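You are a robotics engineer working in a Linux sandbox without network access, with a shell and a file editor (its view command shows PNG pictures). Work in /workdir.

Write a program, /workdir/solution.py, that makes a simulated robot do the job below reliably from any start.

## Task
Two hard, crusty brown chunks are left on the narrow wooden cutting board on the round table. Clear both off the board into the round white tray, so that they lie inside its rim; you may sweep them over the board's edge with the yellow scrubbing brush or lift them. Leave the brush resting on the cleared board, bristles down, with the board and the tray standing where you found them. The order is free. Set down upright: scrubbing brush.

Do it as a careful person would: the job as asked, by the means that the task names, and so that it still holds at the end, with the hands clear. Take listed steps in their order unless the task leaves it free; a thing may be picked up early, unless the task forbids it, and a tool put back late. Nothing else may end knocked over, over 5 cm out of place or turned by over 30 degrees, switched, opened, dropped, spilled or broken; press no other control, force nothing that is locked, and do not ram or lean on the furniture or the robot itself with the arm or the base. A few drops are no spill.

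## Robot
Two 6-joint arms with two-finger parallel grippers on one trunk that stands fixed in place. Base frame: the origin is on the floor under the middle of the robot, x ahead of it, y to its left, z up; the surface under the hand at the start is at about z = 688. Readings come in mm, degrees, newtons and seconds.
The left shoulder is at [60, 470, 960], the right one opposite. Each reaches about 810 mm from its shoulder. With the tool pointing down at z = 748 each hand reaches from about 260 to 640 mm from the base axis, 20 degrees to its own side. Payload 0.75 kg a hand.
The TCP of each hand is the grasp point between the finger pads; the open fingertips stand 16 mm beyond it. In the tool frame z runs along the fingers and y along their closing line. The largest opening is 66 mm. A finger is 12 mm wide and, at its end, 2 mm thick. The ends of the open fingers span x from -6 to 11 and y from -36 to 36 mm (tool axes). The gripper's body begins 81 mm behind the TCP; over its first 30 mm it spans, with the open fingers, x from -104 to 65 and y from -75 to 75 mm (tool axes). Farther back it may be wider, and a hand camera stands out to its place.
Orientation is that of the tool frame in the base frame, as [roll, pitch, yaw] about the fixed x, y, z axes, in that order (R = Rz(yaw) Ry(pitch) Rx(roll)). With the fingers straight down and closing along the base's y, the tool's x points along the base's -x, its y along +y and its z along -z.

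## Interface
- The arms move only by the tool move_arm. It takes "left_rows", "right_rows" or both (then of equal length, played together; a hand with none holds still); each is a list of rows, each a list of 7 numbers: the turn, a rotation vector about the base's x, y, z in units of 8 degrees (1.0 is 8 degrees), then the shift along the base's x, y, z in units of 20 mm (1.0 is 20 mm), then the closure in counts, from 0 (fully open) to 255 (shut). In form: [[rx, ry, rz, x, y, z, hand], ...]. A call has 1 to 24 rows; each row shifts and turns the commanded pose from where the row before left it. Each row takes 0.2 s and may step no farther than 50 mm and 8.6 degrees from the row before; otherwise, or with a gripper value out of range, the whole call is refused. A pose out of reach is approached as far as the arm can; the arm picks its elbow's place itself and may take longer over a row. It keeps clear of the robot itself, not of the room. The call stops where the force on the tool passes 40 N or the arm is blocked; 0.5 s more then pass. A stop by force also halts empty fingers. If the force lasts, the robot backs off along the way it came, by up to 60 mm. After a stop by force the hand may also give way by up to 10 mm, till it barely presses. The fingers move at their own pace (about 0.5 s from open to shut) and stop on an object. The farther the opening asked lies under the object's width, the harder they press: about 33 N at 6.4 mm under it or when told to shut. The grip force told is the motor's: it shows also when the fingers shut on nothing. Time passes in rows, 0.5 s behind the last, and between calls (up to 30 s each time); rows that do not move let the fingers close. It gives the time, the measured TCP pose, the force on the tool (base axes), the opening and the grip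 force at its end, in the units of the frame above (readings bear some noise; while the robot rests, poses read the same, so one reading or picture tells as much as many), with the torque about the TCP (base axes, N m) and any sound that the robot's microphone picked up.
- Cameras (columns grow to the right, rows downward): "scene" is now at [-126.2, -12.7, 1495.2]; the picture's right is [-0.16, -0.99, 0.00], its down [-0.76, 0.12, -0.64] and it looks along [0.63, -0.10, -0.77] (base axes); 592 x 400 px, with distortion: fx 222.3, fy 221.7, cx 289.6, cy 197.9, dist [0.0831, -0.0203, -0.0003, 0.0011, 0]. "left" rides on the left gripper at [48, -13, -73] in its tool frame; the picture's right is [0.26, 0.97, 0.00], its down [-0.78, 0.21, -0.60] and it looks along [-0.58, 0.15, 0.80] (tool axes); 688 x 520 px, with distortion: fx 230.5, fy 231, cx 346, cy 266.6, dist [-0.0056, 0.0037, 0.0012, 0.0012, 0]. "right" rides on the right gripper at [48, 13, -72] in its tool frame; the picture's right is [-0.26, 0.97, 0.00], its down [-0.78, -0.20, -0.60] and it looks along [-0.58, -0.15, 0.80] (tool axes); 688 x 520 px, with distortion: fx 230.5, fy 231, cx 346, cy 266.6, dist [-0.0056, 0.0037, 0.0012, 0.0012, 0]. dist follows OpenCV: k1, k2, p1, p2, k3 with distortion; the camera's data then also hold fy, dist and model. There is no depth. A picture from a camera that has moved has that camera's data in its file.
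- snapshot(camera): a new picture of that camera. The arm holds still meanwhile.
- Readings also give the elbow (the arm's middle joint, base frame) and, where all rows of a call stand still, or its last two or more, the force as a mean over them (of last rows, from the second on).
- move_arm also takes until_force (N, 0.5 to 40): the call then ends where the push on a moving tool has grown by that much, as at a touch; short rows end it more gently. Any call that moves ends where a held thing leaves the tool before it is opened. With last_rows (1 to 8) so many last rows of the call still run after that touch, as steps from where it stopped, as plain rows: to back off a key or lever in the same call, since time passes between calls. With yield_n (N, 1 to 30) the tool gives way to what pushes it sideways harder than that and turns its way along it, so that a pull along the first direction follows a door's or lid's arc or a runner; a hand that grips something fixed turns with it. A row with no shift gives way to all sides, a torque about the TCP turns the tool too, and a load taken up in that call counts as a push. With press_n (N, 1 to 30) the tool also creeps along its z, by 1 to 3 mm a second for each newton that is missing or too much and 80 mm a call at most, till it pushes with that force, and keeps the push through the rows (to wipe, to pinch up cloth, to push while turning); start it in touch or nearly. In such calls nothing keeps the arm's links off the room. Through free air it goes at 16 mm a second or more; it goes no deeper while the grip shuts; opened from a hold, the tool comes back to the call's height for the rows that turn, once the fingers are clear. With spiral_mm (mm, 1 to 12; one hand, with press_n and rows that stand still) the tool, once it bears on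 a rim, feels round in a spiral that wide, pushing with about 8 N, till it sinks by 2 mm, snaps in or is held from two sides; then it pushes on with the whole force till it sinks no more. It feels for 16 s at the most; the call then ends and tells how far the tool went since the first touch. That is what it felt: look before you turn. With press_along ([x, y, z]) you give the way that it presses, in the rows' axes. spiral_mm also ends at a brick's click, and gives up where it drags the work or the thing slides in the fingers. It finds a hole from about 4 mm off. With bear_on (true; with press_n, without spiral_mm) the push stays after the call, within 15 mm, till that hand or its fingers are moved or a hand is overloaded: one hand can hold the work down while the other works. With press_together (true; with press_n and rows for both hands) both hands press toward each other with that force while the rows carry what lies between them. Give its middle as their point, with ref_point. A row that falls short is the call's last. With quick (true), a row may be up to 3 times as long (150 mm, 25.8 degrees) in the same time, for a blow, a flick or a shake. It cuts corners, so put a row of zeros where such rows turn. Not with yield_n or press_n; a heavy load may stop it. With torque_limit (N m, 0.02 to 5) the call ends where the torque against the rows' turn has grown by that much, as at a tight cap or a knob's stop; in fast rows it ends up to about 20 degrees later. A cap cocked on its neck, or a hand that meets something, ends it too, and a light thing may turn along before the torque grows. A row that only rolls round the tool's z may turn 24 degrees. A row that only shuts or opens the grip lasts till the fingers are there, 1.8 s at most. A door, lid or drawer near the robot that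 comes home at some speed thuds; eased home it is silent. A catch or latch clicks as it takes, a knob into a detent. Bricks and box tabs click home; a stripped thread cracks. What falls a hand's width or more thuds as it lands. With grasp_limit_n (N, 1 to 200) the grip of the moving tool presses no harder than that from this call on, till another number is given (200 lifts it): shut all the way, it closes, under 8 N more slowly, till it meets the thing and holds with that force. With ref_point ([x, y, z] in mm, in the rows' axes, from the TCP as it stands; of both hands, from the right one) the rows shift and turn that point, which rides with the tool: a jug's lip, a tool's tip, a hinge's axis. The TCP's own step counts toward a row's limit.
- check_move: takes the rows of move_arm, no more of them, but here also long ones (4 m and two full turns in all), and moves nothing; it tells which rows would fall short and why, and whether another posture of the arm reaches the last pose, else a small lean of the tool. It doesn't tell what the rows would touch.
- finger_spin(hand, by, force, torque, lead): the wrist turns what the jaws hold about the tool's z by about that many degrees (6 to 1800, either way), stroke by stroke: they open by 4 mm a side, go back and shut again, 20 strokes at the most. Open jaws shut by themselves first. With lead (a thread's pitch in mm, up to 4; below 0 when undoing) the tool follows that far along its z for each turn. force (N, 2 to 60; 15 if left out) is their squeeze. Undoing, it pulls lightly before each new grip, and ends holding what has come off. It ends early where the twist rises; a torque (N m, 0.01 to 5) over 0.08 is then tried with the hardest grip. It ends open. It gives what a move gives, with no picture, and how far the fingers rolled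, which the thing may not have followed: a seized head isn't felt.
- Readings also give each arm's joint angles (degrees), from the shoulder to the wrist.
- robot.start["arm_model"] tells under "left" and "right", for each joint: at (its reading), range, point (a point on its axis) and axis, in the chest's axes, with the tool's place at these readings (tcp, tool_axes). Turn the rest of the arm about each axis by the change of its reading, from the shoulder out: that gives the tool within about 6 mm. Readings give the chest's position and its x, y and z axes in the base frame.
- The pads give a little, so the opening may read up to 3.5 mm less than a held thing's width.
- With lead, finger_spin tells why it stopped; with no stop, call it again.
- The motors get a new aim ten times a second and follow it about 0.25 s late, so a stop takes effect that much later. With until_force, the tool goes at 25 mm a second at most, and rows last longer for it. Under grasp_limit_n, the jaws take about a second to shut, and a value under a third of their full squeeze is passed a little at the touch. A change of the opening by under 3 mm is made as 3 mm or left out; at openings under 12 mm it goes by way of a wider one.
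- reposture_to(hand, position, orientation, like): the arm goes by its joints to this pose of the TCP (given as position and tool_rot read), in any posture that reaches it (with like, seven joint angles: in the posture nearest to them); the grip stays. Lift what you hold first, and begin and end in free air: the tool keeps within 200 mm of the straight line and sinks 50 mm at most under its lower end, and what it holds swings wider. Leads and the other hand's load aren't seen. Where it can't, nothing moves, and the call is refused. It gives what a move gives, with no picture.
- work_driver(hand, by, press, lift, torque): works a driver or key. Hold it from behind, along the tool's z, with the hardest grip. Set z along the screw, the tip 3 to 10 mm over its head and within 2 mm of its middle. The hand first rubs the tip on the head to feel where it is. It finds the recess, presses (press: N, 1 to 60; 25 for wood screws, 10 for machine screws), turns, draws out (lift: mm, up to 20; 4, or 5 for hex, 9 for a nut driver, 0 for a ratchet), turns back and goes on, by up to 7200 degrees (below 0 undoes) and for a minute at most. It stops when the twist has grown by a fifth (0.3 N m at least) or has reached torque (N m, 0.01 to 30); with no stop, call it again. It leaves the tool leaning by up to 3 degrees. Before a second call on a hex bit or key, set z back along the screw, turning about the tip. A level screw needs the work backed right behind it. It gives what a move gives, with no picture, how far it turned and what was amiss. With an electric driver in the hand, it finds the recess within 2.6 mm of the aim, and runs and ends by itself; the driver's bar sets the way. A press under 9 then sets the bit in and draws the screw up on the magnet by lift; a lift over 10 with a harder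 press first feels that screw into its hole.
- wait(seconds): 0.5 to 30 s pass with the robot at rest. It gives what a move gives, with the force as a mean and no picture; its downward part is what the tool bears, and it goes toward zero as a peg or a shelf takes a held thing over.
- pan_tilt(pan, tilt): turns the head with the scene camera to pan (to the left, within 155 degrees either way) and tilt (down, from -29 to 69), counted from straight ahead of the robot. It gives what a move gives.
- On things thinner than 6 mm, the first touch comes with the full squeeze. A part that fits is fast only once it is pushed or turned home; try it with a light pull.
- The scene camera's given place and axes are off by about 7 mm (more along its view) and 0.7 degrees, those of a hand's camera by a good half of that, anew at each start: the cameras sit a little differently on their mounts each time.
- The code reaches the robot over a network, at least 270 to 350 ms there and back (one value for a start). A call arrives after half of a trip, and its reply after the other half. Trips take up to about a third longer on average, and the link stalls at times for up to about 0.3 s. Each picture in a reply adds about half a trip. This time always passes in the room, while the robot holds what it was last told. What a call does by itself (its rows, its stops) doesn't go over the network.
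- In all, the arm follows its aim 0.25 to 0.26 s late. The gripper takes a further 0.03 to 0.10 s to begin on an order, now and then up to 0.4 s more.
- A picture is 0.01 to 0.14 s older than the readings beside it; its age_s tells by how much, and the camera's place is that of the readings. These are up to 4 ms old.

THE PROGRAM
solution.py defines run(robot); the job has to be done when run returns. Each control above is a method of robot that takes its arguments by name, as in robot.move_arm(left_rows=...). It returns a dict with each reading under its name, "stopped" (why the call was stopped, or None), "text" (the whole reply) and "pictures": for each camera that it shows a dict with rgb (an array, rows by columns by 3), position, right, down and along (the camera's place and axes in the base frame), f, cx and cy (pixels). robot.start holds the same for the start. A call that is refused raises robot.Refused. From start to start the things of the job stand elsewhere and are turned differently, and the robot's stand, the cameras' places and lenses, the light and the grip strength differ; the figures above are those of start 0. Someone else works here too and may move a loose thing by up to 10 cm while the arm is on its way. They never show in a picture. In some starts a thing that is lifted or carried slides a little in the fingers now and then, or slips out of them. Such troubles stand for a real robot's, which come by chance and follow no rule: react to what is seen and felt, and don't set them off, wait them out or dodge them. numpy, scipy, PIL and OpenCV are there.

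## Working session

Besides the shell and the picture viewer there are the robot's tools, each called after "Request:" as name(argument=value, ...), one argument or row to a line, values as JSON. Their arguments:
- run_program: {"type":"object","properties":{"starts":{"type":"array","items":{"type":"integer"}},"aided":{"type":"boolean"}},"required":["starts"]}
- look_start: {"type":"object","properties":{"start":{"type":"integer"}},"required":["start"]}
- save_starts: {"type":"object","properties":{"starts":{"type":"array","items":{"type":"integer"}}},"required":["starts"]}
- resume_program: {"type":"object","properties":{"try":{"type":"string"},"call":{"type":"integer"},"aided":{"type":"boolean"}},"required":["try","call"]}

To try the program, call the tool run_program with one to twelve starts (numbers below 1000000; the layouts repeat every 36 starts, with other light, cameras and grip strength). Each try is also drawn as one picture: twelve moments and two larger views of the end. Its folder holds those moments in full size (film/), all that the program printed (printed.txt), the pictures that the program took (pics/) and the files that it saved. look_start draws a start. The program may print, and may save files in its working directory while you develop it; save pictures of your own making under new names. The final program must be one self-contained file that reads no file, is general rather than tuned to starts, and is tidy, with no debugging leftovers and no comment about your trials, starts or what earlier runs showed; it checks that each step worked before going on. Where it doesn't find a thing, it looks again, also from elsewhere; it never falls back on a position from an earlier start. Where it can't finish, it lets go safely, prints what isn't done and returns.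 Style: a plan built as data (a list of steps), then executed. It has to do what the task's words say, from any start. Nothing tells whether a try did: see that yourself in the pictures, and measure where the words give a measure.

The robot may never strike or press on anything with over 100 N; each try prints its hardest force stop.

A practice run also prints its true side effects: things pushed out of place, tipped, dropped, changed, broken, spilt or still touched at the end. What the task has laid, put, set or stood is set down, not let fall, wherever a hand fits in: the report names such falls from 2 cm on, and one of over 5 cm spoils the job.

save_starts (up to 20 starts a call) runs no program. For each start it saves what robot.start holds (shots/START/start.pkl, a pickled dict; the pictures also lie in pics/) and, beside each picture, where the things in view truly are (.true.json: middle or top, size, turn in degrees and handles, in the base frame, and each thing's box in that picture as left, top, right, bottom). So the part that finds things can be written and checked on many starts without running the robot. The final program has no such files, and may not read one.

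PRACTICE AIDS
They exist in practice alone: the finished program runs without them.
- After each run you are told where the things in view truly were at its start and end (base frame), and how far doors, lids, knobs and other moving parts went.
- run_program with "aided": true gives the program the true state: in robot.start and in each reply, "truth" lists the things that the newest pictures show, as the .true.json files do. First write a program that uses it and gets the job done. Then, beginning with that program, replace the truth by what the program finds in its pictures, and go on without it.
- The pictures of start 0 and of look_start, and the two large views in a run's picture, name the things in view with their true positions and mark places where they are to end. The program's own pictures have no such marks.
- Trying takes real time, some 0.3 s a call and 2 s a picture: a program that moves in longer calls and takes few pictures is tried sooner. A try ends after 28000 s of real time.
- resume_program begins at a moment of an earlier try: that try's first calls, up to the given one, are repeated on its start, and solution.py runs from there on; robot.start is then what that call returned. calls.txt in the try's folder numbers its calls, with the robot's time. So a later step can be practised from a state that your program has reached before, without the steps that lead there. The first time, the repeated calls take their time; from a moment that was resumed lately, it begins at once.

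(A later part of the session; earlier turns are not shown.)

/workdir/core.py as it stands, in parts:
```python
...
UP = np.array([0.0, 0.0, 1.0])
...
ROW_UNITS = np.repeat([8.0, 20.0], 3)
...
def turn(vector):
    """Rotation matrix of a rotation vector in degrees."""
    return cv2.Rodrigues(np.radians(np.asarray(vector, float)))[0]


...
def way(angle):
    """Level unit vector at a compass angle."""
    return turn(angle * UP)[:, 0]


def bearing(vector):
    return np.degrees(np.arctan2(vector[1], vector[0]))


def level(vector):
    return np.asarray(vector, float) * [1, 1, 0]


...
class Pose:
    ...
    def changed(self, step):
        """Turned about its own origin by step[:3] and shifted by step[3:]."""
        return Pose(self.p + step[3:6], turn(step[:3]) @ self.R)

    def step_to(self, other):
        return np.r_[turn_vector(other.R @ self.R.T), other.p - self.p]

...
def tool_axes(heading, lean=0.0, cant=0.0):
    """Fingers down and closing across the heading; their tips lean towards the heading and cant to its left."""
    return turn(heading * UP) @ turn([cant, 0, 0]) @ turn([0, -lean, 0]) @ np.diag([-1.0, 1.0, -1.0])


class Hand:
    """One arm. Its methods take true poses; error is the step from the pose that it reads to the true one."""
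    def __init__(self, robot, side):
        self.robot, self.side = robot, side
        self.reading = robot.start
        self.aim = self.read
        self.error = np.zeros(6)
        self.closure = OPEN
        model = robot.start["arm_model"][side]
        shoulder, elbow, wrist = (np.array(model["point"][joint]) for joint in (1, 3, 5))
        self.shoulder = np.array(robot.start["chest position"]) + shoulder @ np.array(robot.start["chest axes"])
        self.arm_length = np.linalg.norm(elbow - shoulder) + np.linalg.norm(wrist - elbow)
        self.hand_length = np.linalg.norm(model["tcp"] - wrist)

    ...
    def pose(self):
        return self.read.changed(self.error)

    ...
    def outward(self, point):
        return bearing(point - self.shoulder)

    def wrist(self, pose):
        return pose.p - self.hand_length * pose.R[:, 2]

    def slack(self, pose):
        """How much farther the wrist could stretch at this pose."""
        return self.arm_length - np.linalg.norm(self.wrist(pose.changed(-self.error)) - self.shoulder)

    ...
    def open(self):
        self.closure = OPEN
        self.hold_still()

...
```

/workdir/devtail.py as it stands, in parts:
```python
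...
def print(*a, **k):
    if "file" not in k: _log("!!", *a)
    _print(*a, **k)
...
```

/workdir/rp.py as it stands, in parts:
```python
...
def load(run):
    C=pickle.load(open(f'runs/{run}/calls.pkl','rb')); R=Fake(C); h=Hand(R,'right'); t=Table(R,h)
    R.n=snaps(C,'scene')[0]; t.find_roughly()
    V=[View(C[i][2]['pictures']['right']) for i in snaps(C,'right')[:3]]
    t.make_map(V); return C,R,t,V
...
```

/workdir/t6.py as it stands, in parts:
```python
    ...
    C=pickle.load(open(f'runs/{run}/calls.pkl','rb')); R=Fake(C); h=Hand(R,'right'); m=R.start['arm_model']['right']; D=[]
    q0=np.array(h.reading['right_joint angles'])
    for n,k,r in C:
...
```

```bash
cd /workdir && sed -n 760,1070p core.py; cat devtail.py
```

```text
    def on_board(self, brush):
        body = brush.corners(grow=(-8, -8))
        return brush.pose.tilt < 8 and all(self.board.covers(corner) for corner in body)


def best_of(things, least_support):
    return max((thing for thing in things if thing.support > least_support), key=lambda t: t.support, default=None)


# ---- The job

@dataclass
class Transfer:
    """The move of a thing to a goal. The grip is the pose of the tool in the thing's frame."""
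    thing: Thing
    grip: Pose
    goal: Pose

    @property
    def grasp(self):
        return self.thing.pose @ self.grip

    @property
    def release(self):
        return self.goal @ self.grip

    @property
    def width(self):
        return HANDLE_WIDTH if self.thing.kind == "brush" else self.thing.size[1]


def hover(tool):
    """A pose above and a little behind this one."""
    return tool.shifted(70 * UP - 35 * tool.R[:, 2])


def heading(tool):
    return bearing(tool.R[:, 1]) - 90


def grips(thing):
    """Ways to hold a thing, the best first."""
    if thing.kind == "brush":
        point, best_lean = np.array(BRUSH_GRIP, float), 8
        options = itertools.product(range(2, 45, 6), (0, 8, -8, 15, -15, 22, -22, 29, -29), (0,))
    else:
        point, best_lean = (thing.size[2] - CHUNK_GRIP_DEPTH) * UP, 19
        options = itertools.product(range(-30, 34, 5), (0,), (0, 12, -12))
    options = sorted(options, key=lambda option: abs(option[0] - best_lean) + 4 * abs(option[1]) + 2 * abs(option[2]))
    return [Pose(point + [along, 0, 0], tool_axes(flip, lean, cant)) for lean, cant, along in options for flip in (0, 180)]


class Planner:
    """Finds a grip, a goal and a route that the hand has room for and the arm reaches with a bent elbow."""

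    def __init__(self, table, hand):
        self.table, self.hand = table, hand

    def transfer(self, thing):
        """Straight to the thing's place if that can be done, else to a spot on the board from where it can."""
        goals = self.tray_goals if thing.kind == "chunk" else self.board_goals
        for slack, margin in ((36, 4), (24, 2), (12, -3)):
            for transfer in self.transfers(thing, goals, slack, margin):
                return transfer
            for transfer in self.transfers(thing, self.resting_goals, slack, margin):
                if self.leads_on(transfer, goals, slack, margin):
                    return transfer
        raise Trouble(f"no grip takes the {thing.kind} to its place")

    def leads_on(self, transfer, goals, slack, margin):
        thing, pose = transfer.thing, transfer.thing.pose
        thing.pose = transfer.goal
        found = any(self.transfers(thing, goals, slack, margin))
        thing.pose = pose
        return found

    def transfers(self, thing, goals, slack, margin):
        def suits(tool):
            return (self.hand.slack(tool) > slack and abs(wrap(heading(tool) - self.hand.outward(tool.p))) < 135
                    and self.table.has_room(tool, thing, margin))

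        for grip in grips(thing):
            grasp = thing.pose @ grip
            down = [hover(grasp), grasp.shifted(-8 * UP)]
            if not suits(grasp):
                continue
            usable = [goal for goal in goals(thing, grip) if suits(goal @ grip)][:3]
            if not usable or not self.hand.can_follow(down):
                continue
            for goal in usable:
                across = [pose @ grip for pose in self.route(thing, goal)]
                if self.hand.can_follow(down + across + [(goal @ grip).shifted(-12 * UP)]):
                    yield Transfer(thing, grip, goal)

    def free(self, thing, goals):
        others = [other.corners() for other in (self.table.brush, *self.table.chunks) if other is not thing]
        return [goal for goal in goals if not any(overlap(thing.corners(goal, (10, 16)), other) for other in others)]

    def facing(self, point, grip):
        """A level pose at this point that leaves the hand facing away from the shoulder."""
        return Pose(point, turn((self.hand.outward(point) - heading(grip)) * UP))

    def tray_goals(self, chunk, grip):
        """Places in the tray; first those beside its middle, which leave room for the other chunk."""
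        middle = self.table.tray.pose.p + TRAY_FLOOR * UP
        outward = self.hand.outward(middle)
        side = way(outward + 90) * (1 if wrap(self.hand.outward(chunk.pose.p) - outward) > 0 else -1)
        spots = [(back, across) for across in (45, -45, 58, -58, 25, -25, 0) for back in (20, 35)]
        spots += [(back, across) for back in (55, 0, -25, -50) for across in (0, 30, -30, 60, -60) if np.hypot(back, across) < 66]
        return self.free(chunk, [self.facing(middle - back * way(outward) + across * side, grip) for back, across in spots])

    def board_goals(self, brush, _):
        """The middle of the board, lengthwise either way round; first the way that follows the tray's curve."""
        board, tray = self.table.board.pose, self.table.tray.pose.p
        goals = [Pose(board.p + BOARD_SIZE[2] * UP, turn((board.yaw + flip) * UP)) for flip in (0, 180)]
        swing = wrap(bearing(board.p - tray) - bearing(brush.pose.p - tray))
        return self.free(brush, sorted(goals, key=lambda goal: abs(wrap(goal.yaw - brush.pose.yaw - swing))))

    def resting_goals(self, thing, grip):
        """Spots on the board where a chunk can be put down and gripped anew."""
        spots = [self.table.board.pose.place(np.array([along, 0, BOARD_SIZE[2]])) for along in (0, 30, -30, 60, -60)]
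        return self.free(thing, [self.facing(spot, grip) for spot in spots]) if thing.kind == "chunk" else []

    def route(self, thing, goal):
        """Poses of a thing on its way to above the goal: a chunk goes over the tray's rim, the brush low and round it."""
        table, start = self.table, thing.pose
        tray = table.tray.pose.p
        hanging = start.p[2] - thing.corners()[:, 2].min()
        over = thing.kind == "chunk" or table.tray.covers(start.p, -10)
        height = tray[2] + (TRAY_SIZE[2] if over else BOARD_SIZE[2]) + CLEARANCE
        poses = [start.at_height(max(height + hanging, start.p[2] + 10))]
        count = 1 + int(np.linalg.norm(level(goal.p - start.p)) // (90 if over else 55))
        for share in np.arange(0, count + 1) / count:
            pose = start.changed(share * start.step_to(goal)).at_height(height + (1 - share) * hanging)
            away = way(bearing(pose.p - tray))
            while not over and share < 1 and self.distance_to_tray(thing, pose) < 22:
                pose = pose.shifted(4 * away)
            if share > 0 or np.linalg.norm(level(pose.p - start.p)) > 5:
                poses.append(pose)
        return poses

    def distance_to_tray(self, thing, pose):
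        local = abs(pose.inverse().place(self.table.tray.pose.p)[:2])
        return np.linalg.norm(np.maximum(local - np.array(thing.size[:2]) / 2, 0)) - TRAY_RADIUS


class Job:
    """The steps. Each one checks its result and raises Trouble where that is not as it should be."""

    def __init__(self, robot):
        self.left, self.hand = Hand(robot, "left"), Hand(robot, "right")
        self.table = Table(robot, self.hand)
        self.planner = Planner(self.table, self.hand)
        self.transfer = None
        self.carrying = self.surveyed = False

    def make_room(self):
        """Draw both hands back, out of the head's view of the table."""
        for hand in (self.left, self.hand):
            outward = hand.outward(hand.pose.p)
            hand.move(Pose(hand.shoulder + 230 * way(outward) + 100 * UP, tool_axes(outward)))

    def viewpoint(self, swing, short, height, lean):
        """A pose above the table: swung about the shoulder from the tray, and short of the tray's distance."""
        hand, middle = self.hand, self.table.middle
        outward = hand.outward(middle) + swing
        distance = np.linalg.norm(level(middle - hand.shoulder)) - short
        pose = Pose(hand.shoulder + distance * way(outward), tool_axes(outward, lean)).at_height(middle[2] + height)
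        return pose.shifted(min(0, hand.slack(pose) - 50) * way(outward))

    def tour(self, viewpoints, look):
        views = []
        for viewpoint in viewpoints:
            self.hand.move(self.viewpoint(*viewpoint))
            views.append(look())
        return views

    def survey(self):
        """Find all things, looking again from elsewhere for any that is missing."""
        table, self.surveyed = self.table, False
        if table.maps:
            views = self.tour(VIEWPOINTS, table.look)
        else:
            self.make_room()
            table.find_roughly()
            views = self.tour(VIEWPOINTS, lambda: table.picture(self.hand.side))
            table.make_map(views)
        missing = table.find_all(views)
        if missing:
            missing = table.find_all(self.tour(OTHER_VIEWPOINTS, table.look) + views[-1:])
        if missing:
            raise Trouble("not found: " + ", ".join(missing))
        self.surveyed = True

    def choose_grip(self, thing):
        self.transfer = self.planner.transfer(thing)

    def recheck(self, thing):
        """Look at the thing from where the hand is and bring its pose up to date."""
        seen = thing.refitted([self.table.look()], SLIDING, (24, 14, 8, 6))
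        step = thing.pose.step_to(seen.pose)
        along, across = way(thing.pose.yaw), way(thing.pose.yaw + 90)
        if seen.support < 0.45 or abs(step[3:] @ along) > 22 or abs(step[3:] @ across) > 15 or abs(step[2]) > 15:
            raise Trouble(f"the {thing.kind} is no longer where it was")
        if thing.kind == "brush":  # from close by, its ends do not show well
            step[3:] = step[3:] @ across * across
        thing.pose = thing.pose.changed(step)

    def approach(self, thing):
        """Bring the open fingertips to just above the thing, by sight."""
        hand, transfer = self.hand, self.transfer
        above = hover(transfer.grasp)
        hand.rise_to(above.p[2] + 20)
        hand.move(above.shifted(25 * UP))
        hand.move(above)
        self.recheck(thing)
        for height in (58, 42):
            hand.settle(transfer.grasp.shifted(height * UP), (8, 3, 6), tries=2)
            self.recheck(thing)
        if not hand.settle(transfer.grasp.shifted(35 * UP), (7, 2.5, 5)):
            raise Trouble(f"the hand does not settle above the {thing.kind}")

    def take(self, thing):
        hand, transfer = self.hand, self.transfer
        hand.sink(transfer.grasp, transfer.grasp.p[2])
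        if hand.pose.p[2] > transfer.grasp.p[2] + 7:
            raise Trouble(f"the fingers do not get down round the {thing.kind}")
        self.recheck(thing)
        hand.shut(GRIP_FORCES[thing.kind])
        self.check_hold(thing)
        self.carrying = True
        grip = thing.pose.inverse() @ hand.pose
        transfer.grip = Pose(grip.p * [1, 0, 1], grip.R)

    def check_hold(self, thing):
        if not self.hand.holds(self.transfer.width):
            raise Trouble(f"the {thing.kind} is not in the grip")

    def carry(self, thing):
        hand, transfer = self.hand, self.transfer
        for pose in self.planner.route(thing, transfer.goal):
            tool = pose @ transfer.grip
            hand.move(tool, CARRY_PACE)
            if hand.pose.p[2] < tool.p[2] - 5:
                hand.move(tool, CARRY_PACE)
            self.check_hold(thing)

    def set_down(self, thing):
        """Lower the thing till it bears on what is under it, open, and draw the hand up."""
        hand, transfer = self.hand, self.transfer
        self.table.look()
        release = transfer.release
        if thing.kind == "brush":  # its round handle may or may not have rolled square with the fingers
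            cant = np.degrees(np.arcsin(release.R[2, 1]))
            release = release.changed(np.r_[-cant / 2 * way(heading(release)), 0, 0, 0])
        hand.settle(release.shifted(18 * UP), (5, 4, 8), tries=3)
        self.check_hold(thing)
        if not hand.sink(release.shifted(-18 * UP), release.p[2]):
            raise Trouble(f"nothing bears the {thing.kind}")
        self.check_hold(thing)
        thing.pose = self.table.standing(hand.pose @ transfer.grip.inverse())
        self.carrying = False
        hand.open()
        hand.rise_to(hand.pose.p[2] + 45)
        hand.move(hover(release).shifted(-30 * way(hand.outward(release.p))))

    def let_go(self):
        """Set down whatever is held, open, and rise clear of the table."""
        hand = self.hand
        hand.hold_still()
        if self.carrying and hand.holds(self.transfer.width):
            hand.sink(hand.pose.at_height(self.table.middle[2] + 15), self.table.middle[2] + 70)
        self.carrying = False
        if hand.gap > 10:
            hand.open()
        if self.table.maps:
            hand.rise_to(self.table.middle[2] + 150)
        hand.open()

    def misplaced(self):
        """The chunks that are not in the tray or, once they all are, the brush if it is not on the board."""
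        table = self.table
        chunks = [chunk for chunk in table.chunks if not table.in_tray(chunk)]
        return chunks or ([] if table.on_board(table.brush) else [table.brush])


def build_plan(job):
    """The next steps, as (action, arguments); the last one looks at the result. Empty when the job is done."""
    if not job.surveyed:
        return [(job.let_go, ()), (job.survey, ())]
    handling = (job.choose_grip, job.approach, job.take, job.carry, job.set_down)
    steps = [(action, (thing,)) for thing in job.misplaced() for action in handling]
    return steps and steps + [(job.survey, ())]


def run(robot):
    job = Job(robot)
    for _ in range(ROUNDS):
        plan = build_plan(job)
        if not plan:
            print("Done: both chunks lie in the tray and the brush stands on the board.")
            return
        try:
            for action, arguments in plan:
                action(*arguments)
        except (Trouble, robot.Refused) as trouble:
            print("Trouble:", trouble)
            job.surveyed = False
    print("Not done")


# ---- development recorder
import pickle, time, traceback
_LOG = open("dev.txt", "w")
_REC = []
def _log(*a, end=""):
    _LOG.write(("" if "  off" in str(a[0]) else "\n") + " ".join(str(x) for x in a).replace("        off", "off")); _LOG.flush()
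def _d(t):
    return f"{t.kind}{t.size} p{t.pose.p.round(1)} yaw {t.pose.yaw:.1f} tilt {t.pose.tilt:.0f} s {t.support:.2f}" if t else "None"
def _wrap(cls, name, after=None, before=None):
    f = getattr(cls, name)
    def g(self, *a, **k):
        if before: before(self, *a, **k)
        r = f(self, *a, **k)
        if after: after(self, r, *a, **k)
        return r
    setattr(cls, name, g)
def _play(s, r, rows, **k):
    R = s.reading
    _log(f"   play#{_N[0]} {len(rows)} t{R['clock']} true{s.pose.p.round(1)} lag{(s.read.p - s.aim.p).round(1)} Fz{R[s.side + '_wrist_force'][2]} gap{s.gap}/{R[s.side + '_grasp_force']} {r or ''} {[l for l in R['text'].splitlines() if 'sound' in l or 'thud' in l or 'heard' in l] or ''}", end="")
_wrap(Hand, "play", _play)
_wrap(Table, "look", lambda s, r: (_log("   look err", s.hand.error.round(1), "n", _AG[-1]), _REC.append((_N[0], r.pose.p, r.pose.R))))
_wrap(Table, "make_map", lambda s, r, v: (_log("   map", s.middle.round(1), _AG[-1], s.hand.error.round(1), s.mount.p.round(1), s.white.round())))
_wrap(Table, "find_all", lambda s, r, v: _log("   found\n      " + "\n      ".join(_d(t) for t in [s.tray, s.board, s.brush, *s.chunks]), r))
_wrap(Thing, "refitted", lambda s, r, v, *a, **k: _log("   refit", _d(r), s.pose.step_to(r.pose).round(1)) if len(v) == 1 else None)
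_AG = []
_av = align_views
def align_views(*a):
    r = _av(*a); _AG.append(r[1]); return r
for _n in [n for n in ("survey", "choose_grip", "approach", "take", "carry", "set_down", "let_go", "check_place", "aim_again", "lift", "nudge", "stand_up") if hasattr(Job, n)]:
    _wrap(Job, _n, before=lambda s, *a, _n=_n: _log("==", _n, _d(a[0]) if a else ""))
_wrap(Job, "choose_grip", lambda s, r, t: _log("   grip", s.transfer.grip.p, s.transfer.grip.R[:, 2].round(2), "tilt", round(180 - s.transfer.grip.tilt), "goal", s.transfer.goal.p.round(), round(s.transfer.goal.yaw), "slack", round(s.hand.slack(s.transfer.grasp)), round(s.hand.slack(s.transfer.release))))
_wrap(Hand, "move", lambda s, r, g, *a, **k: _log("        off", g.step_to(s.pose).round(0)))
_wrap(Job, "carry", lambda s, r, t: s.table.picture("scene"))
_N = [0]
class _Robot:
    def __init__(s, r):
        s._r = r; s.start = r.start; s.Refused = r.Refused; s.calls = [("start", {}, r.start)]
    def __getattr__(s, n):
        f = getattr(s._r, n)
        def g(**k):
            _N[0] += 1; r = f(**k); s.calls.append((n, k, r))
            if n == "check_move" and "short" in r["text"]: _log("   check:", r["text"][:130])
            return r
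        return g
_run = run
_print = print
def print(*a, **k):
    if "file" not in k: _log("!!", *a)
    _print(*a, **k)
def run(robot):
    r = _Robot(robot)
    try:
        _run(r)
    finally:
        pickle.dump(r.calls, open("calls.pkl", "wb"))
```

```bash
cd /workdir && ls runs | tail -20; grep -h "check:" runs/012_start0/dev.txt | sort | uniq -c | sort -rn | head; grep -v "check:" runs/012_start0/dev.txt | grep -E "==|grip|!!|found|chunk\(|tray|board" | head -60
```

```text
004_start17
004_start19
004_start2
004_start23
004_start25
004_start6
005_start0
006_start0
007_start0
008_start0
009_start0
010_start17
010_start2
010_start25
010_start6
011_start25
012_start0
012_start2
012_start25
013_start25
     15    check: right hand would fall short: row 5 (row 5: the arm can't take that pose from this posture; short by 9.0 mm and 0.0 degrees; anothe
     12    check: right hand would fall short: row 5 (row 5: the arm can't take that pose from this posture; short by 21.0 mm and 0.0 degrees; anoth
      9    check: right hand would fall short: row 5 (row 5: the arm can't take that pose from this posture; short by 7.0 mm and 0.0 degrees; anothe
      9    check: right hand would fall short: row 2 (row 2: the arm can't take that pose from this posture; short by 20.0 mm and 0.0 degrees; anoth
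      6    check: right hand would fall short: row 2 (row 2: the arm can't take that pose from this posture; short by 6.0 mm and 0.0 degrees; anothe
      3    check: right hand would fall short: row 6 (row 6: the arm can't take that pose from this posture; short by 19.0 mm and 0.0 degrees; anoth
      3    check: right hand would fall short: row 6 (row 6: the arm can't take that pose from this posture; short by 18.0 mm and 0.0 degrees; anoth
      3    check: right hand would fall short: row 5 (row 5: the arm can't take that pose from this posture; short by 8.0 mm and 0.0 degrees; anothe
      3    check: right hand would fall short: row 2 (row 2: the arm can't take that pose from this posture; short by 8.0 mm and 0.0 degrees; anothe
      3    check: right hand would fall short: row 2 (row 2: the arm can't take that pose from this posture; short by 18.0 mm and 0.0 degrees; anoth
== let_go 
== survey 
   found
      tray(260, 260, 52) p[460.1  83.7 697.9] yaw 0.0 tilt 0 s 0.95
      board(260, 100, 13) p[331.1 -64.9 697.9] yaw 135.0 tilt 0 s 0.86
      chunk(70, 50, 35) p[ 374.6 -106.4  710.9] yaw 44.8 tilt 0 s 0.98
      chunk(70, 50, 35) p[289.2 -21.4 710.5] yaw 44.8 tilt 3 s 0.96 []
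== choose_grip chunk(70, 50, 35) p[ 374.6 -106.4  710.9] yaw 44.8 tilt 0 s 0.98
   grip [ 0.  0. 27.] [ 0.34  0.   -0.94] tilt 20 goal [428.  39. 704.] 54 slack 193 46
== approach chunk(70, 50, 35) p[ 374.6 -106.4  710.9] yaw 44.8 tilt 0 s 0.98
   refit chunk(70, 50, 35) p[ 374.3 -106.7  710.9] yaw 45.1 tilt 0 s 1.00 [ 0.   0.   0.2 -0.3 -0.3  0. ]
   refit chunk(70, 50, 35) p[ 374.3 -106.6  710.9] yaw 44.9 tilt 0 s 0.99 [ 0.   0.  -0.1 -0.   0.1  0. ]
   refit chunk(70, 50, 35) p[ 374.4 -106.6  710.9] yaw 44.8 tilt 0 s 0.96 [ 0.   0.  -0.1  0.1 -0.1  0. ]
== take chunk(70, 50, 35) p[ 374.4 -106.6  710.9] yaw 44.8 tilt 0 s 0.98
   refit chunk(70, 50, 35) p[ 374.9 -107.1  710.9] yaw 44.5 tilt 0 s 0.75 [ 0.   0.  -0.4  0.6 -0.5  0. ]
== carry chunk(70, 50, 35) p[ 374.9 -107.1  710.9] yaw 44.5 tilt 0 s 0.98
!! Trouble: the chunk is not in the grip
== let_go 
== survey 
   found
      tray(260, 260, 52) p[460.5  83.7 697.9] yaw 0.0 tilt 0 s 0.96
      board(260, 100, 13) p[331.4 -64.8 697.9] yaw 135.0 tilt 0 s 0.81
      chunk(70, 50, 35) p[290.9 -21.4 711.2] yaw 45.2 tilt 4 s 0.97
      chunk(70, 50, 35) p[ 378.5 -102.5  710.9] yaw 44.2 tilt 0 s 0.97 []
== choose_grip chunk(70, 50, 35) p[290.9 -21.4 711.2] yaw 45.2 tilt 4 s 0.97
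   grip [ 0.  0. 27.] [ 0.34  0.   -0.94] tilt 20 goal [428.  39. 704.] 54 slack 155 46
== approach chunk(70, 50, 35) p[290.9 -21.4 711.2] yaw 45.2 tilt 4 s 0.97
   refit chunk(70, 50, 35) p[290.  -21.2 711.2] yaw 44.8 tilt 4 s 0.99 [-0.  -0.  -0.4 -0.9  0.1  0. ]
   refit chunk(70, 50, 35) p[290.1 -21.6 711.2] yaw 44.3 tilt 4 s 0.99 [-0.  -0.  -0.4  0.1 -0.3  0. ]
   refit chunk(70, 50, 35) p[290.3 -21.6 711.2] yaw 44.7 tilt 4 s 1.00 [-0.   0.   0.3  0.2 -0.   0. ]
== take chunk(70, 50, 35) p[290.3 -21.6 711.2] yaw 44.7 tilt 4 s 0.97
   refit chunk(70, 50, 35) p[290.6 -21.8 711.2] yaw 44.4 tilt 4 s 0.95 [ 0.   0.  -0.3  0.4 -0.2  0. ]
== carry chunk(70, 50, 35) p[290.6 -21.8 711.2] yaw 44.4 tilt 4 s 0.97
== set_down chunk(70, 50, 35) p[290.6 -21.8 711.2] yaw 44.4 tilt 4 s 0.97
== choose_grip chunk(70, 50, 35) p[ 378.5 -102.5  710.9] yaw 44.2 tilt 0 s 0.97
!! Trouble: no grip takes the chunk to its place
== let_go 
== survey 
   found
      tray(260, 260, 52) p[460.4  83.7 697.9] yaw 0.0 tilt 0 s 0.98
      board(260, 100, 13) p[331.2 -64.6 697.9] yaw 134.9 tilt 0 s 0.86
      chunk(70, 50, 35) p[ 378.4 -102.2  710.9] yaw 44.0 tilt 0 s 0.96
      chunk(70, 50, 35) p[428.   43.1 697.1] yaw 59.7 tilt 12 s 0.85 []
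== choose_grip chunk(70, 50, 35) p[ 378.4 -102.2  710.9] yaw 44.0 tilt 0 s 0.96
!! Trouble: no grip takes the chunk to its place
== let_go 
== survey 
   found
      tray(260, 260, 52) p[460.5  83.7 697.9] yaw 0.0 tilt 0 s 0.96
      board(260, 100, 13) p[331.3 -64.7 697.9] yaw 134.9 tilt 0 s 0.86
      chunk(70, 50, 35) p[ 378.4 -102.2  710.9] yaw 44.1 tilt 0 s 0.95
      chunk(70, 50, 35) p[427.2  43.9 696.9] yaw 59.6 tilt 14 s 0.85 []
== choose_grip chunk(70, 50, 35) p[ 378.4 -102.2  710.9] yaw 44.1 tilt 0 s 0.95
!! Trouble: no grip takes the chunk to its place
== let_go 
== survey 
   found
      tray(260, 260, 52) p[460.3  83.7 697.9] yaw 0.0 tilt 0 s 0.97
      board(260, 100, 13) p[331.3 -64.7 697.9] yaw 134.9 tilt 0 s 0.84
      chunk(70, 50, 35) p[ 378.4 -102.3  710.9] yaw 43.9 tilt 0 s 0.97
```

```bash
cd /workdir && cat rp.py t7.py; python3 - <<'E'
import pickle
c=pickle.load(open('runs/012_start0/calls.pkl','rb'))
k=0
for i,(n,a,r) in enumerate(c):
    if n=='check_move' and 'short' in r['text']:
        k+=1
        if k in (1,2,3,50,100): print(i,[[round(x,1) for x in row] for row in a['right_rows']]); print(r['text'])
for i,(n,a,r) in enumerate(c):
    if n=='check_move' and 'short' not in r['text']:
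        print(r['text']); break
print(c[0][2]['arm_model']['right'])
E
```

```text
# offline replay helpers
import pickle,numpy as np,core,re,json,glob
from core import *
class Fake:
    def __init__(s,C): s.C=C; s.start=C[0][2]; s.n=None
    def snapshot(s,camera): return s.C[s.n][2]
def snaps(C,cam): return [i for i,c in enumerate(C) if c[0]=='snapshot' and cam in c[2]['pictures']]
def load(run):
    C=pickle.load(open(f'runs/{run}/calls.pkl','rb')); R=Fake(C); h=Hand(R,'right'); t=Table(R,h)
    R.n=snaps(C,'scene')[0]; t.find_roughly()
    V=[View(C[i][2]['pictures']['right']) for i in snaps(C,'right')[:3]]
    t.make_map(V); return C,R,t,V
def look(R,t,n):
    R.n=n; t.hand.reading=[c[2] for c in R.C[:n] if c[0] in('move_arm','wait')][-1]; return t.look()
def draw(v,things,cue=None,reach=4):
    im=v.rgb.copy()
    if cue: im=(im*0.6).astype(np.uint8); im[...,1]+=np.uint8(np.nan_to_num(v.cues[cue])*100)
    for th in things:
        if not th: continue
        for q in outline(v,th.parts,th.pose)[1]: cv2.circle(im,tuple(q.astype(int)),1,(255,0,255),-1)
        for q in find_edges(v,th.kind,th.parts,th.pose,reach)[3]: cv2.circle(im,tuple(q.astype(int)),1,(0,255,255),-1)
    return im
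from rp import *
import sys
for run in sys.argv[1:]:
    C,R,t,V=load(run); m=t.find_all(V)
    print(run,t.middle.round(1),m,[round(float(x.support),2) for x in (t.tray,t.board,t.brush,*t.chunks)],(t.tray.pose.p-t.board.pose.p).round(),[(c.pose.p-t.board.pose.p).round() for c in t.chunks],(t.brush.pose.p-t.board.pose.p).round())
95 [[0.8, -0.7, -1.3, -2.1, -6.4, -0.2, 0], [0.0, 0.0, 0.0, 0.6, 0.6, -5.4, 0], [0.0, 0.0, 0.0, 0.0, 0.0, 3.4, 0], [0.0, -0.1, 1.5, -2.4, 1.9, 0.0, 0], [0.0, -0.0, 0.0, 0.0, 0.0, -3.5, 0]]
right hand would fall short: row 5 (row 5: the arm can't take that pose from this posture; short by 7.0 mm and 0.0 degrees; another posture of the arm reaches the last pose)
97 [[0.8, -0.7, -1.3, -2.1, -6.4, -0.2, 0], [0.0, 0.0, 0.0, 0.6, 0.6, -5.4, 0], [0.0, 0.0, 0.0, 0.0, 0.0, 3.4, 0], [0.0, -0.0, 1.1, -1.3, 0.8, 0.0, 0], [-0.0, 0.0, -0.0, 0.0, 0.0, -3.5, 0]]
right hand would fall short: row 5 (row 5: the arm can't take that pose from this posture; short by 9.0 mm and 0.0 degrees; another posture of the arm reaches the last pose)
154 [[0.8, -0.7, -1.3, -2.5, -6.8, -0.2, 0], [0.0, 0.0, 0.0, 0.6, 0.6, -5.4, 0]]
right hand would fall short: row 2 (row 2: the arm can't take that pose from this posture; short by 6.0 mm and 0.0 degrees; another posture of the arm reaches the last pose)
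1657 [[1.3, -1.6, 1.0, -6.3, 2.5, -5.6, 0], [0.0, 0.0, 0.0, 0.6, 0.6, -5.4, 0], [0.0, 0.0, 0.0, 0.0, 0.0, 3.4, 0], [0.0, -0.0, 1.0, -1.7, 1.5, 0.0, 0], [0.0, -0.0, 1.0, -1.7, 1.5, 0.0, 0], [-0.0, 0.0, -0.0, 0.0, 0.0, -3.5, 0]]
right hand would fall short: row 6 (row 6: the arm can't take that pose from this posture; short by 19.0 mm and 0.0 degrees; another posture of the arm reaches the last pose)
every row is in reach
{'at': [37.16, 11.44, 0.0, 89.59, -0.03, 79.6, 36.98], 'range': [[-175.0, 175.0], [-104.0, 70.0], [0.0, 0.0], [2.0, 178.0], [-175.0, 175.0], [-105.0, 126.0], [-175.0, 175.0]], 'point': [[60.0, -470.0, -48.0], [60.0, -470.0, 0.0], [60.0, -470.0, 0.0], [153.9, -398.8, 282.2], [310.4, -280.2, 244.0], [388.6, -220.9, 224.9], [387.7, -221.7, 120.1]], 'axis': [[0.0, 0.0, 1.0], [-0.6041, 0.7969, 0.0], [0.0, 0.0, 0.0], [-0.6041, 0.7969, 0.0], [0.7822, 0.5929, -0.1912], [-0.6042, 0.7969, -0.0005], [-0.0083, -0.007, -0.9999]], 'slides': [False, False, False, False, False, False, False], 'tcp': [387.0, -222.3, 25.1], 'tool_axes': [[-1.0, -0.0024, 0.0075], [-0.0024, 1.0, -0.0069], [-0.0075, -0.007, -0.9999]]}
```

```bash
cd /workdir && cat > ik.py <<'E'
import pickle,numpy as np,re
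from core import *
def fk(model,chest,q):
    T=Pose(np.zeros(3),np.eye(3))
    for at,p,a,x in zip(model['at'],model['point'],model['axis'],q):
        R=turn(np.array(a)*(x-at)); p=np.array(p)
        T=T@Pose(p-R@p,R)
    t=T@Pose(np.array(model['tcp']),np.array(model['tool_axes']).T)
    return Pose(t.p+chest,t.R)
def ik(model,chest,pose,q0):
    def e(x):
        q=np.r_[x[:2],0,x[2:]]
        s=fk(model,chest,q).step_to(pose); return s*[3,3,3,1,1,1]
    r=least_squares(e,np.r_[q0[:2],q0[3:]]); return r.x,np.linalg.norm(r.fun)
if __name__=='__main__':
  for run in ('012_start0','012_start2','012_start25'):
    c=pickle.load(open(f'runs/{run}/calls.pkl','rb'))
    m=c[0][2]['arm_model']['right']; chest=np.array(c[0][2]['chest position'])
    class R: start=c[0][2]
    h=Hand(R,'right'); seen=set()
    for i,(n,a,r) in enumerate(c):
        if n=='move_arm': h.reading=r
        if n=='check_move':
            p=h.read; ps=[]
            for row in a['right_rows']:
                p=p.changed(np.array(row[:6])*ROW_UNITS); ps.append(p)
            mm=re.search(r'row (\d+): (.*?); short by ([\d.]+)',r['text'])
            p=ps[int(mm.group(1))-1] if mm else ps[-1]
            key=tuple((p.p/6).round())+(round(p.tilt/3),)
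            if key in seen: continue
            seen.add(key)
            q,e=ik(m,chest,p,np.array(h.reading['right_joint angles']))
            print(run,i,p.p.round(),round(180-p.tilt),'slack',round(h.slack(p)),q.round(),round(e),(mm.group(2)[:25],mm.group(3)) if mm else 'ok')
E
python3 ik.py | head -90
```

```text
012_start0 13 [ 376. -106.  730.] 21 slack 192 [ 49.  38. 105.   0.  16.   6.] 0 ok
012_start0 14 [430.  40. 719.] 21 slack 45 [54. 62. 56.  3. 41.  0.] 0 ok
012_start0 44 [293. -19. 731.] 17 slack 154 [ 64.  42.  95. -10.  27.  30.] 0 ok
012_start0 78 [ 380. -101.  731.] 20 slack 185 [ 49.  39. 103.   0.  18.   7.] 0 ok
012_start0 79 [333. -64. 727.] 21 slack 184 [ 55.  40. 103.   7.  17.  -4.] 0 ok
012_start0 80 [311. -43. 727.] 21 slack 178 [ 59.  40. 101.   6.  18.  -4.] 0 ok
012_start0 81 [354. -85. 727.] 21 slack 189 [ 52.  39. 104.   7.  16.  -4.] 0 ok
012_start0 82 [ 380. -101.  731.] 15 slack 169 [49. 40. 99.  2. 26.  6.] 0 ok
012_start0 83 [333. -64. 727.] 16 slack 169 [55. 41. 99.  5. 25. -3.] 0 ok
012_start0 84 [311. -43. 727.] 16 slack 162 [59. 42. 97.  5. 26. -2.] 0 ok
012_start0 85 [354. -85. 727.] 16 slack 173 [ 52.  40. 100.   5.  24.  -3.] 0 ok
012_start0 86 [ 380. -101.  731.] 25 slack 200 [ 49.  38. 107.  -5.  10.  12.] 0 ok
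012_start0 87 [333. -64. 727.] 26 slack 200 [ 55.  39. 107.  11.   9.  -9.] 0 ok
012_start0 88 [311. -43. 727.] 26 slack 193 [ 59.  40. 105.  10.   9.  -7.] 0 ok
012_start0 89 [354. -85. 727.] 26 slack 204 [ 52.  38. 108.  12.   8.  -9.] 0 ok
012_start0 90 [ 380. -101.  731.] 10 slack 152 [48. 42. 94.  3. 34.  5.] 0 ok
012_start0 91 [333. -64. 727.] 11 slack 152 [55. 42. 94.  4. 33. -2.] 0 ok
012_start0 92 [311. -43. 727.] 11 slack 146 [59. 43. 92.  4. 34. -2.] 0 ok
012_start0 93 [354. -85. 727.] 11 slack 156 [52. 42. 95.  4. 32. -2.] 0 ok
012_start0 94 [ 380. -101.  731.] 30 slack 214 [  50.   38.  111.  132.   -2. -124.] 0 ok
012_start0 95 [333. -64. 727.] 31 slack 214 [  56.   39.  111. -100.   -1.  103.] 0 ("the arm can't take that p", '7.0')
012_start0 96 [311. -43. 727.] 31 slack 207 [  59.   39.  109. -126.   -2.  129.] 0 ok
012_start0 97 [354. -85. 727.] 30 slack 218 [ 52.  38. 112. -82.  -1.  84.] 0 ("the arm can't take that p", '9.0')
012_start0 98 [ 380. -101.  731.] 6 slack 135 [48. 44. 89.  3. 42.  4.] 0 ok
012_start0 99 [333. -64. 727.] 6 slack 135 [55. 44. 89.  4. 41. -1.] 0 ok
012_start0 100 [311. -43. 727.] 6 slack 129 [59. 45. 87.  4. 42. -1.] 0 ok
012_start0 101 [354. -85. 727.] 6 slack 139 [52. 44. 90.  4. 40. -2.] 0 ok
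012_start0 102 [ 380. -101.  731.] 3 slack 118 [48. 46. 84.  3. 50.  4.] 0 ok
012_start0 103 [333. -64. 727.] 3 slack 118 [55. 47. 84.  3. 49. -1.] 0 ok
012_start0 104 [311. -43. 727.] 3 slack 112 [59. 48. 82.  3. 50. -1.] 0 ok
012_start0 105 [354. -85. 727.] 3 slack 122 [52. 46. 85.  3. 48. -1.] 0 ok
012_start0 110 [388. -93. 731.] 20 slack 173 [ 49.  40. 100.   0.  20.   7.] 0 ok
012_start0 111 [339. -54. 727.] 21 slack 173 [ 55.  41. 100.   6.  19.  -3.] 0 ok
012_start0 112 [317. -32. 727.] 21 slack 166 [59. 42. 98.  6. 19. -3.] 0 ok
012_start0 113 [361. -75. 727.] 21 slack 177 [ 52.  40. 101.   6.  18.  -4.] 0 ok
012_start0 114 [ 371. -110.  731.] 20 slack 197 [ 49.  38. 106.  -0.  16.   8.] 0 ok
012_start0 115 [326. -74. 727.] 21 slack 196 [ 55.  38. 106.   7.  15.  -5.] 0 ok
012_start0 116 [305. -53. 727.] 21 slack 190 [ 59.  39. 105.   7.  16.  -4.] 0 ok
012_start0 117 [347. -95. 727.] 21 slack 201 [ 52.  38. 107.   8.  15.  -5.] 0 ok
012_start0 118 [388. -93. 731.] 15 slack 157 [49. 42. 96.  2. 28.  6.] 0 ok
012_start0 119 [339. -54. 727.] 16 slack 157 [55. 42. 95.  5. 27. -2.] 0 ok
012_start0 120 [317. -32. 727.] 16 slack 150 [59. 43. 94.  4. 28. -2.] 0 ok
012_start0 121 [361. -75. 727.] 16 slack 161 [52. 42. 97.  5. 26. -2.] 0 ok
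012_start0 122 [ 371. -110.  731.] 15 slack 181 [ 49.  39. 102.   2.  24.   6.] 0 ok
012_start0 123 [326. -74. 727.] 16 slack 180 [ 55.  39. 102.   5.  23.  -3.] 0 ok
012_start0 124 [305. -53. 727.] 16 slack 174 [ 59.  40. 100.   5.  24.  -3.] 0 ok
012_start0 125 [347. -95. 727.] 16 slack 185 [ 52.  39. 103.   6.  23.  -3.] 0 ok
012_start0 127 [333. -64. 727.] 10 slack 83 [55. 53. 72.  3. 65. -1.] 0 ok
012_start0 128 [311. -43. 727.] 10 slack 77 [58. 54. 69.  3. 66. -1.] 0 ok
012_start0 129 [354. -85. 727.] 10 slack 87 [52. 52. 73.  3. 64. -1.] 0 ok
012_start0 130 [388. -93. 731.] 25 slack 188 [ 49.  39. 104.  -4.  11.  11.] 0 ok
012_start0 131 [339. -54. 727.] 26 slack 188 [ 55.  40. 104.   9.  10.  -7.] 0 ok
012_start0 132 [317. -32. 727.] 26 slack 181 [ 59.  41. 102.   8.  11.  -6.] 0 ok
012_start0 133 [361. -75. 727.] 26 slack 192 [ 52.  40. 105.  10.  10.  -7.] 0 ok
012_start0 134 [ 371. -110.  731.] 25 slack 212 [ 50.  37. 110.  -6.   8.  14.] 0 ok
012_start0 135 [326. -74. 727.] 26 slack 211 [ 55.  38. 110.  14.   7. -11.] 0 ok
012_start0 136 [305. -53. 727.] 26 slack 205 [ 59.  38. 108.  12.   8. -10.] 0 ok
012_start0 137 [347. -95. 727.] 26 slack 216 [ 52.  37. 111.  15.   7. -13.] 0 ok
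012_start0 138 [388. -93. 731.] 10 slack 140 [48. 43. 91.  3. 36.  5.] 0 ok
012_start0 139 [339. -54. 727.] 11 slack 140 [55. 44. 91.  4. 35. -2.] 0 ok
012_start0 140 [317. -32. 727.] 11 slack 134 [59. 45. 89.  4. 36. -1.] 0 ok
012_start0 141 [361. -75. 727.] 11 slack 144 [52. 43. 92.  4. 34. -2.] 0 ok
012_start0 142 [ 371. -110.  731.] 10 slack 164 [49. 40. 98.  3. 32.  5.] 0 ok
012_start0 143 [326. -74. 727.] 11 slack 164 [55. 41. 98.  4. 31. -2.] 0 ok
012_start0 144 [305. -53. 727.] 11 slack 158 [59. 42. 96.  4. 32. -2.] 0 ok
012_start0 145 [347. -95. 727.] 11 slack 168 [52. 40. 99.  5. 31. -2.] 0 ok
012_start0 150 [388. -93. 731.] 30 slack 202 [ 50.  39. 108. -26.   4.  34.] 0 ok
012_start0 151 [339. -54. 727.] 31 slack 202 [ 56.  40. 108.  34.   2. -31.] 0 ok
012_start0 152 [317. -32. 727.] 31 slack 196 [ 59.  41. 106.  26.   3. -23.] 0 ok
012_start0 153 [361. -75. 727.] 30 slack 206 [ 52.  39. 109.  42.   2. -39.] 0 ok
012_start0 154 [ 371. -110.  731.] 30 slack 226 [ 50.  37. 114.  81.  -2. -73.] 0 ("the arm can't take that p", '6.0')
012_start0 155 [388. -93. 731.] 6 slack 123 [48. 45. 86.  3. 44.  4.] 0 ok
012_start0 156 [339. -54. 727.] 6 slack 123 [55. 46. 86.  4. 43. -1.] 0 ok
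012_start0 157 [317. -32. 727.] 6 slack 117 [59. 47. 84.  3. 44. -1.] 0 ok
012_start0 158 [361. -75. 727.] 6 slack 127 [52. 45. 87.  4. 42. -1.] 0 ok
012_start0 159 [ 371. -110.  731.] 6 slack 147 [48. 42. 93.  3. 40.  4.] 0 ok
012_start0 160 [326. -74. 727.] 6 slack 147 [55. 43. 93.  4. 39. -2.] 0 ok
012_start0 161 [305. -53. 727.] 6 slack 141 [59. 44. 91.  4. 40. -2.] 0 ok
012_start0 162 [347. -95. 727.] 6 slack 151 [52. 42. 94.  4. 39. -2.] 0 ok
012_start0 165 [311. -43. 727.] 19 slack 42 [58. 62. 54.  3. 83. -0.] 0 ok
012_start0 167 [388. -93. 731.] 3 slack 106 [48. 48. 80.  3. 52.  4.] 0 ok
012_start0 168 [339. -54. 727.] 3 slack 106 [55. 49. 80.  3. 51. -1.] 0 ok
012_start0 169 [317. -32. 727.] 3 slack 100 [59. 50. 78.  3. 52. -1.] 0 ok
012_start0 170 [361. -75. 727.] 3 slack 110 [52. 48. 81.  3. 50. -1.] 0 ok
012_start0 171 [ 371. -110.  731.] 3 slack 130 [48. 44. 88.  4. 48.  4.] 0 ok
012_start0 172 [326. -74. 727.] 3 slack 130 [55. 45. 88.  4. 47. -1.] 0 ok
012_start0 173 [305. -53. 727.] 3 slack 123 [58. 46. 86.  3. 48. -1.] 0 ok
012_start0 174 [347. -95. 727.] 3 slack 134 [52. 44. 89.  4. 46. -1.] 0 ok
012_start0 184 [339. -54. 727.] 10 slack 71 [55. 55. 67.  3. 67. -1.] 0 ok
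012_start0 185 [317. -32. 727.] 10 slack 65 [58. 56. 65.  3. 69. -0.] 0 okTraceback (most recent call last):
  File "/workdir/ik.py", line 33, in <module>
    print(run,i,p.p.round(),round(180-p.tilt),'slack',round(h.slack(p)),q.round(),round(e),(mm.group(2)[:25],mm.group(3)) if mm else 'ok')
    ~~~~~^^^^^^^^^^^^^^^^^^^^^^^^^^^^^^^^^^^^^^^^^^^^^^^^^^^^^^^^^^^^^^^^^^^^^^^^^^^^^^^^^^^^^^^^^^^^^^^^^^^^^^^^^^^^^^^^^^^^^^^^^^^^^^^^^
BrokenPipeError: [Errno 32] Broken pipe
```

```bash
cd /workdir && ls shots | tr '\n' ' '; ls shots/0 shots/0/pics; cat shots/0/pics/*scene.true.json | head -c 3500
```

```text
0 1 10 11 12 13 14 15 17 18 19 2 20 21 22 23 24 25 26 27 28 29 3 30 31 32 33 34 35 4 45 5 6 7 8 shots/0:
pics
start.pkl

shots/0/pics:
000_left.json
000_left.png
000_left.true.json
000_right.json
000_right.png
000_right.true.json
000_scene.json
000_scene.png
000_scene.true.json
{"time_s": 0.0, "things": [{"name": "panela block", "centre": [375.0, -106.0, 730.0], "size": [70.0, 50.0, 35.0], "yaw": -135.0, "tilt": 1, "foot_top_z": [712.0, 747.0], "box": [280, 209, 301, 228]}, {"name": "coffee tray", "top": [460.0, 84.0, 705.0], "size": [185.0, 185.0], "yaw": -135.0}, {"name": "panela block", "centre": [290.0, -21.0, 730.0], "size": [70.0, 50.0, 35.0], "yaw": -135.0, "tilt": 1, "foot_top_z": [712.0, 747.0], "box": [261, 229, 283, 251]}, {"name": "scrubbing brush", "centre": [552.0, -138.0, 741.0], "size": [163.0, 63.0, 84.0], "yaw": 27.0, "tilt": 0, "foot_top_z": [699.0, 783.0], "handles": [[544.0, -142.0, 774.0]], "box": [279, 172, 305, 201]}, {"name": "fruit board", "centre": [332.0, -64.0, 706.0], "size": [260.0, 100.0, 12.0], "yaw": -45.0, "tilt": 1, "foot_top_z": [699.0, 713.0], "box": [250, 205, 309, 258]}, {"name": "fabric flower bouquet", "centre": [621.0, 147.0, 941.0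], "size": [248.0, 312.0, 473.0], "yaw": -134.0, "tilt": 5, "foot_top_z": [689.0, 1193.0], "box": [142, 67, 250, 171]}, {"name": "round tray", "centre": [460.0, 84.0, 726.0], "size": [262.0, 257.0, 52.0], "yaw": -135.0, "tilt": 0, "foot_top_z": [699.0, 752.0], "box": [209, 181, 273, 238]}, {"name": "glass vase", "centre": [677.0, 167.0, 800.0], "size": [132.0, 126.0, 201.0], "yaw": -135.0, "tilt": 1, "foot_top_z": [699.0, 902.0], "box": [210, 159, 238, 185]}]}
```

```bash
cd /workdir && cat > lay.py <<'E'
import json,glob,pickle,numpy as np
from core import *
def layout(s):
    d={}
    for f in glob.glob(f'shots/{s}/pics/*.true.json'):
        for t in json.load(open(f))['things']:
            if t['name']=='panela block':
                d.setdefault('chunks',{})[tuple(t['centre'])]=t
            else: d[t['name']]=t
    return d
def bend(h,pose):
    w=h.wrist(pose); v=w-h.shoulder; D=np.linalg.norm(v); a,b=305.8,299.0
    if D>=a+b: return np.nan
    el=np.degrees(np.arcsin(v[2]/D))-np.degrees(np.arccos((b*b+D*D-a*a)/(2*b*D)))
    f=np.cos(np.radians(el))*way(bearing(v))+np.sin(np.radians(el))*UP
    return np.degrees(np.arccos(f@pose.R[:,2]))*np.sign(f[2]-pose.R[2,2])
if __name__=='__main__':
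  rows=[]
  for s in sorted(int(x.split('/')[1]) for x in glob.glob('shots/*')):
    d=layout(s); st=pickle.load(open(f'shots/{s}/start.pkl','rb'))
    class R: start=st
    h=Hand(R,'right'); T=np.array(d['round tray']['centre']); B=np.array(d['fruit board']['centre'])
    out=h.outward(T); dist=np.linalg.norm(level(T-h.shoulder))
    txt=f"{s:3d} T{T[:2]} out{out:4.0f} d{dist:4.0f} bouq{(np.array(d['fabric flower bouquet']['centre'])-T)[:2]} "
    for c in sorted(d['chunks'],reverse=True):
        p=np.array(c)*[1,1,0]+739*UP
        txt+=f" | o{h.outward(p):3.0f} "+' '.join(f"{bend(h,Pose(p,tool_axes(45,l))):3.0f}" for l in (10,15,20,25))
    txt+=' | slack '+' '.join(f"{h.slack(Pose((level(T)-35*way(out)+40*way(out+90))+732*UP,tool_axes(out,l))):3.0f}" for l in (10,15,20,25))
    rows.append((dist,txt))
  for _,t in sorted(rows): print(t)
  m=st['arm_model']['right']; P=np.array(m['point']); print(np.linalg.norm(P[3]-P[1]),np.linalg.norm(P[5]-P[3]),h.hand_length)
E
python3 lay.py
```

```text
 11 T[495. -22.] out  46 d 624 bouq[161.  63.]  | o 36  28  20  12   6 | o 52  27  20  12   5 | slack  49  66  82  97
  7 T[495. -22.] out  46 d 624 bouq[161.  63.]  | o 36  28  20  12   6 | o 52  27  20  12   5 | slack  49  65  82  97
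 10 T[460.  13.] out  50 d 627 bouq[161.  64.]  | o 43  27  19  11   3 | o 59  29  22  15   9 | slack  46  63  79  94
 14 T[460.  13.] out  50 d 627 bouq[161.  64.]  | o 43  27  19  11   3 | o 59  29  22  15   9 | slack  46  63  79  94
 45 T[425.  48.] out  55 d 634 bouq[160.  64.]  | o 50  27  19  11   4 | o 65  32  25  18  14 | slack  40  56  73  88
 25 T[425.  48.] out  55 d 634 bouq[160.  64.]  | o 50  27  19  11   4 | o 65  32  25  18  14 | slack  40  56  72  88
 22 T[425.  48.] out  55 d 634 bouq[160.  64.]  | o 50  27  19  11   4 | o 65  32  25  18  14 | slack  40  56  72  88
 18 T[425.  48.] out  55 d 634 bouq[160.  64.]  | o 50  27  19  11   4 | o 65  32  25  18  14 | slack  40  56  72  88
 15 T[425.  48.] out  55 d 634 bouq[160.  64.]  | o 50  27  19  11   4 | o 65  32  25  18  14 | slack  39  56  72  88
 12 T[531.  13.] out  46 d 674 bouq[161.  64.]  | o 37  35  27  19  11 | o 51  34  27  19  11 | slack  -1  16  32  47
  8 T[531.  13.] out  46 d 675 bouq[161.  64.]  | o 37  35  27  19  11 | o 51  34  27  19  11 | slack  -1  16  32  47
 17 T[531.  13.] out  46 d 675 bouq[161.  64.]  | o 37  35  27  19  11 | o 51  34  27  19  11 | slack  -1  16  32  47
 21 T[531.  13.] out  46 d 675 bouq[161.  64.]  | o 37  35  27  19  11 | o 51  34  27  19  11 | slack  -1  15  32  47
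  4 T[531.  13.] out  46 d 675 bouq[161.  64.]  | o 37  35  27  19  11 | o 51  34  26  19  11 | slack  -1  16  32  47
  6 T[495.  48.] out  50 d 676 bouq[161.  64.]  | o 43  34  26  18  10 | o 57  36  28  21  14 | slack  -3  14  30  46
 19 T[495.  48.] out  50 d 676 bouq[161.  64.]  | o 43  34  26  18  10 | o 57  36  28  21  14 | slack  -3  14  30  46
 28 T[495.  48.] out  50 d 676 bouq[161.  64.]  | o 43  34  26  18  10 | o 57  36  28  21  14 | slack  -3  14  30  46
 26 T[495.  48.] out  50 d 676 bouq[161.  64.]  | o 43  34  26  18  10 | o 57  36  28  21  14 | slack  -3  14  30  46
 34 T[495.  48.] out  50 d 676 bouq[161.  64.]  | o 43  34  26  18  10 | o 57  36  28  21  14 | slack  -3  14  30  46
 23 T[495.  48.] out  50 d 676 bouq[161.  64.]  | o 43  34  26  18  10 | o 57  36  28  21  14 | slack  -3  14  30  46
  3 T[495.  48.] out  50 d 676 bouq[161.  64.]  | o 43  34  26  18  10 | o 57  36  28  21  14 | slack  -3  14  30  46
  5 T[495.  48.] out  50 d 676 bouq[161.  64.]  | o 43  34  26  18  10 | o 57  36  28  21  14 | slack  -3  14  30  45
 30 T[495.  48.] out  50 d 676 bouq[161.  64.]  | o 43  34  26  18  10 | o 57  36  28  21  14 | slack  -3  14  30  45
 13 T[495.  48.] out  50 d 676 bouq[161.  64.]  | o 43  34  26  18  10 | o 57  36  28  21  14 | slack  -3  14  30  45
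 32 T[495.  48.] out  50 d 676 bouq[161.  64.]  | o 43  34  26  18  10 | o 57  36  28  21  14 | slack  -3  14  30  45
  2 T[460.  84.] out  54 d 683 bouq[161.  63.]  | o 49  34  26  18  10 | o 63  39  31  24  18 | slack -10   7  23  39
  1 T[460.  84.] out  54 d 683 bouq[161.  63.]  | o 49  34  26  18  10 | o 63  38  31  24  18 | slack -10   7  23  39
 27 T[460.  84.] out  54 d 683 bouq[161.  63.]  | o 49  34  26  18  10 | o 63  39  31  24  18 | slack -10   7  23  39
 31 T[460.  84.] out  54 d 683 bouq[161.  63.]  | o 49  34  26  18  10 | o 63  39  31  24  18 | slack -10   7  23  39
 24 T[460.  84.] out  54 d 683 bouq[161.  63.]  | o 49  34  26  18  10 | o 63  39  31  24  18 | slack -10   7  23  39
 20 T[460.  84.] out  54 d 683 bouq[161.  63.]  | o 49  34  26  18  10 | o 63  39  31  24  18 | slack -10   7  23  39
  0 T[460.  84.] out  54 d 683 bouq[161.  63.]  | o 49  34  26  18  10 | o 63  39  31  24  18 | slack -10   7  23  39
 33 T[460.  84.] out  54 d 683 bouq[161.  63.]  | o 49  34  26  18  10 | o 63  39  31  24  18 | slack -10   7  23  38
 35 T[460.  84.] out  54 d 683 bouq[161.  63.]  | o 49  34  26  18  10 | o 63  39  31  24  18 | slack -10   7  23  38
 29 T[460.  84.] out  54 d 684 bouq[161.  63.]  | o 49  34  26  18  10 | o 63  39  31  24  18 | slack -10   7  23  38
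305.8191949502189 300.03374810177604 199.7098645535568
```

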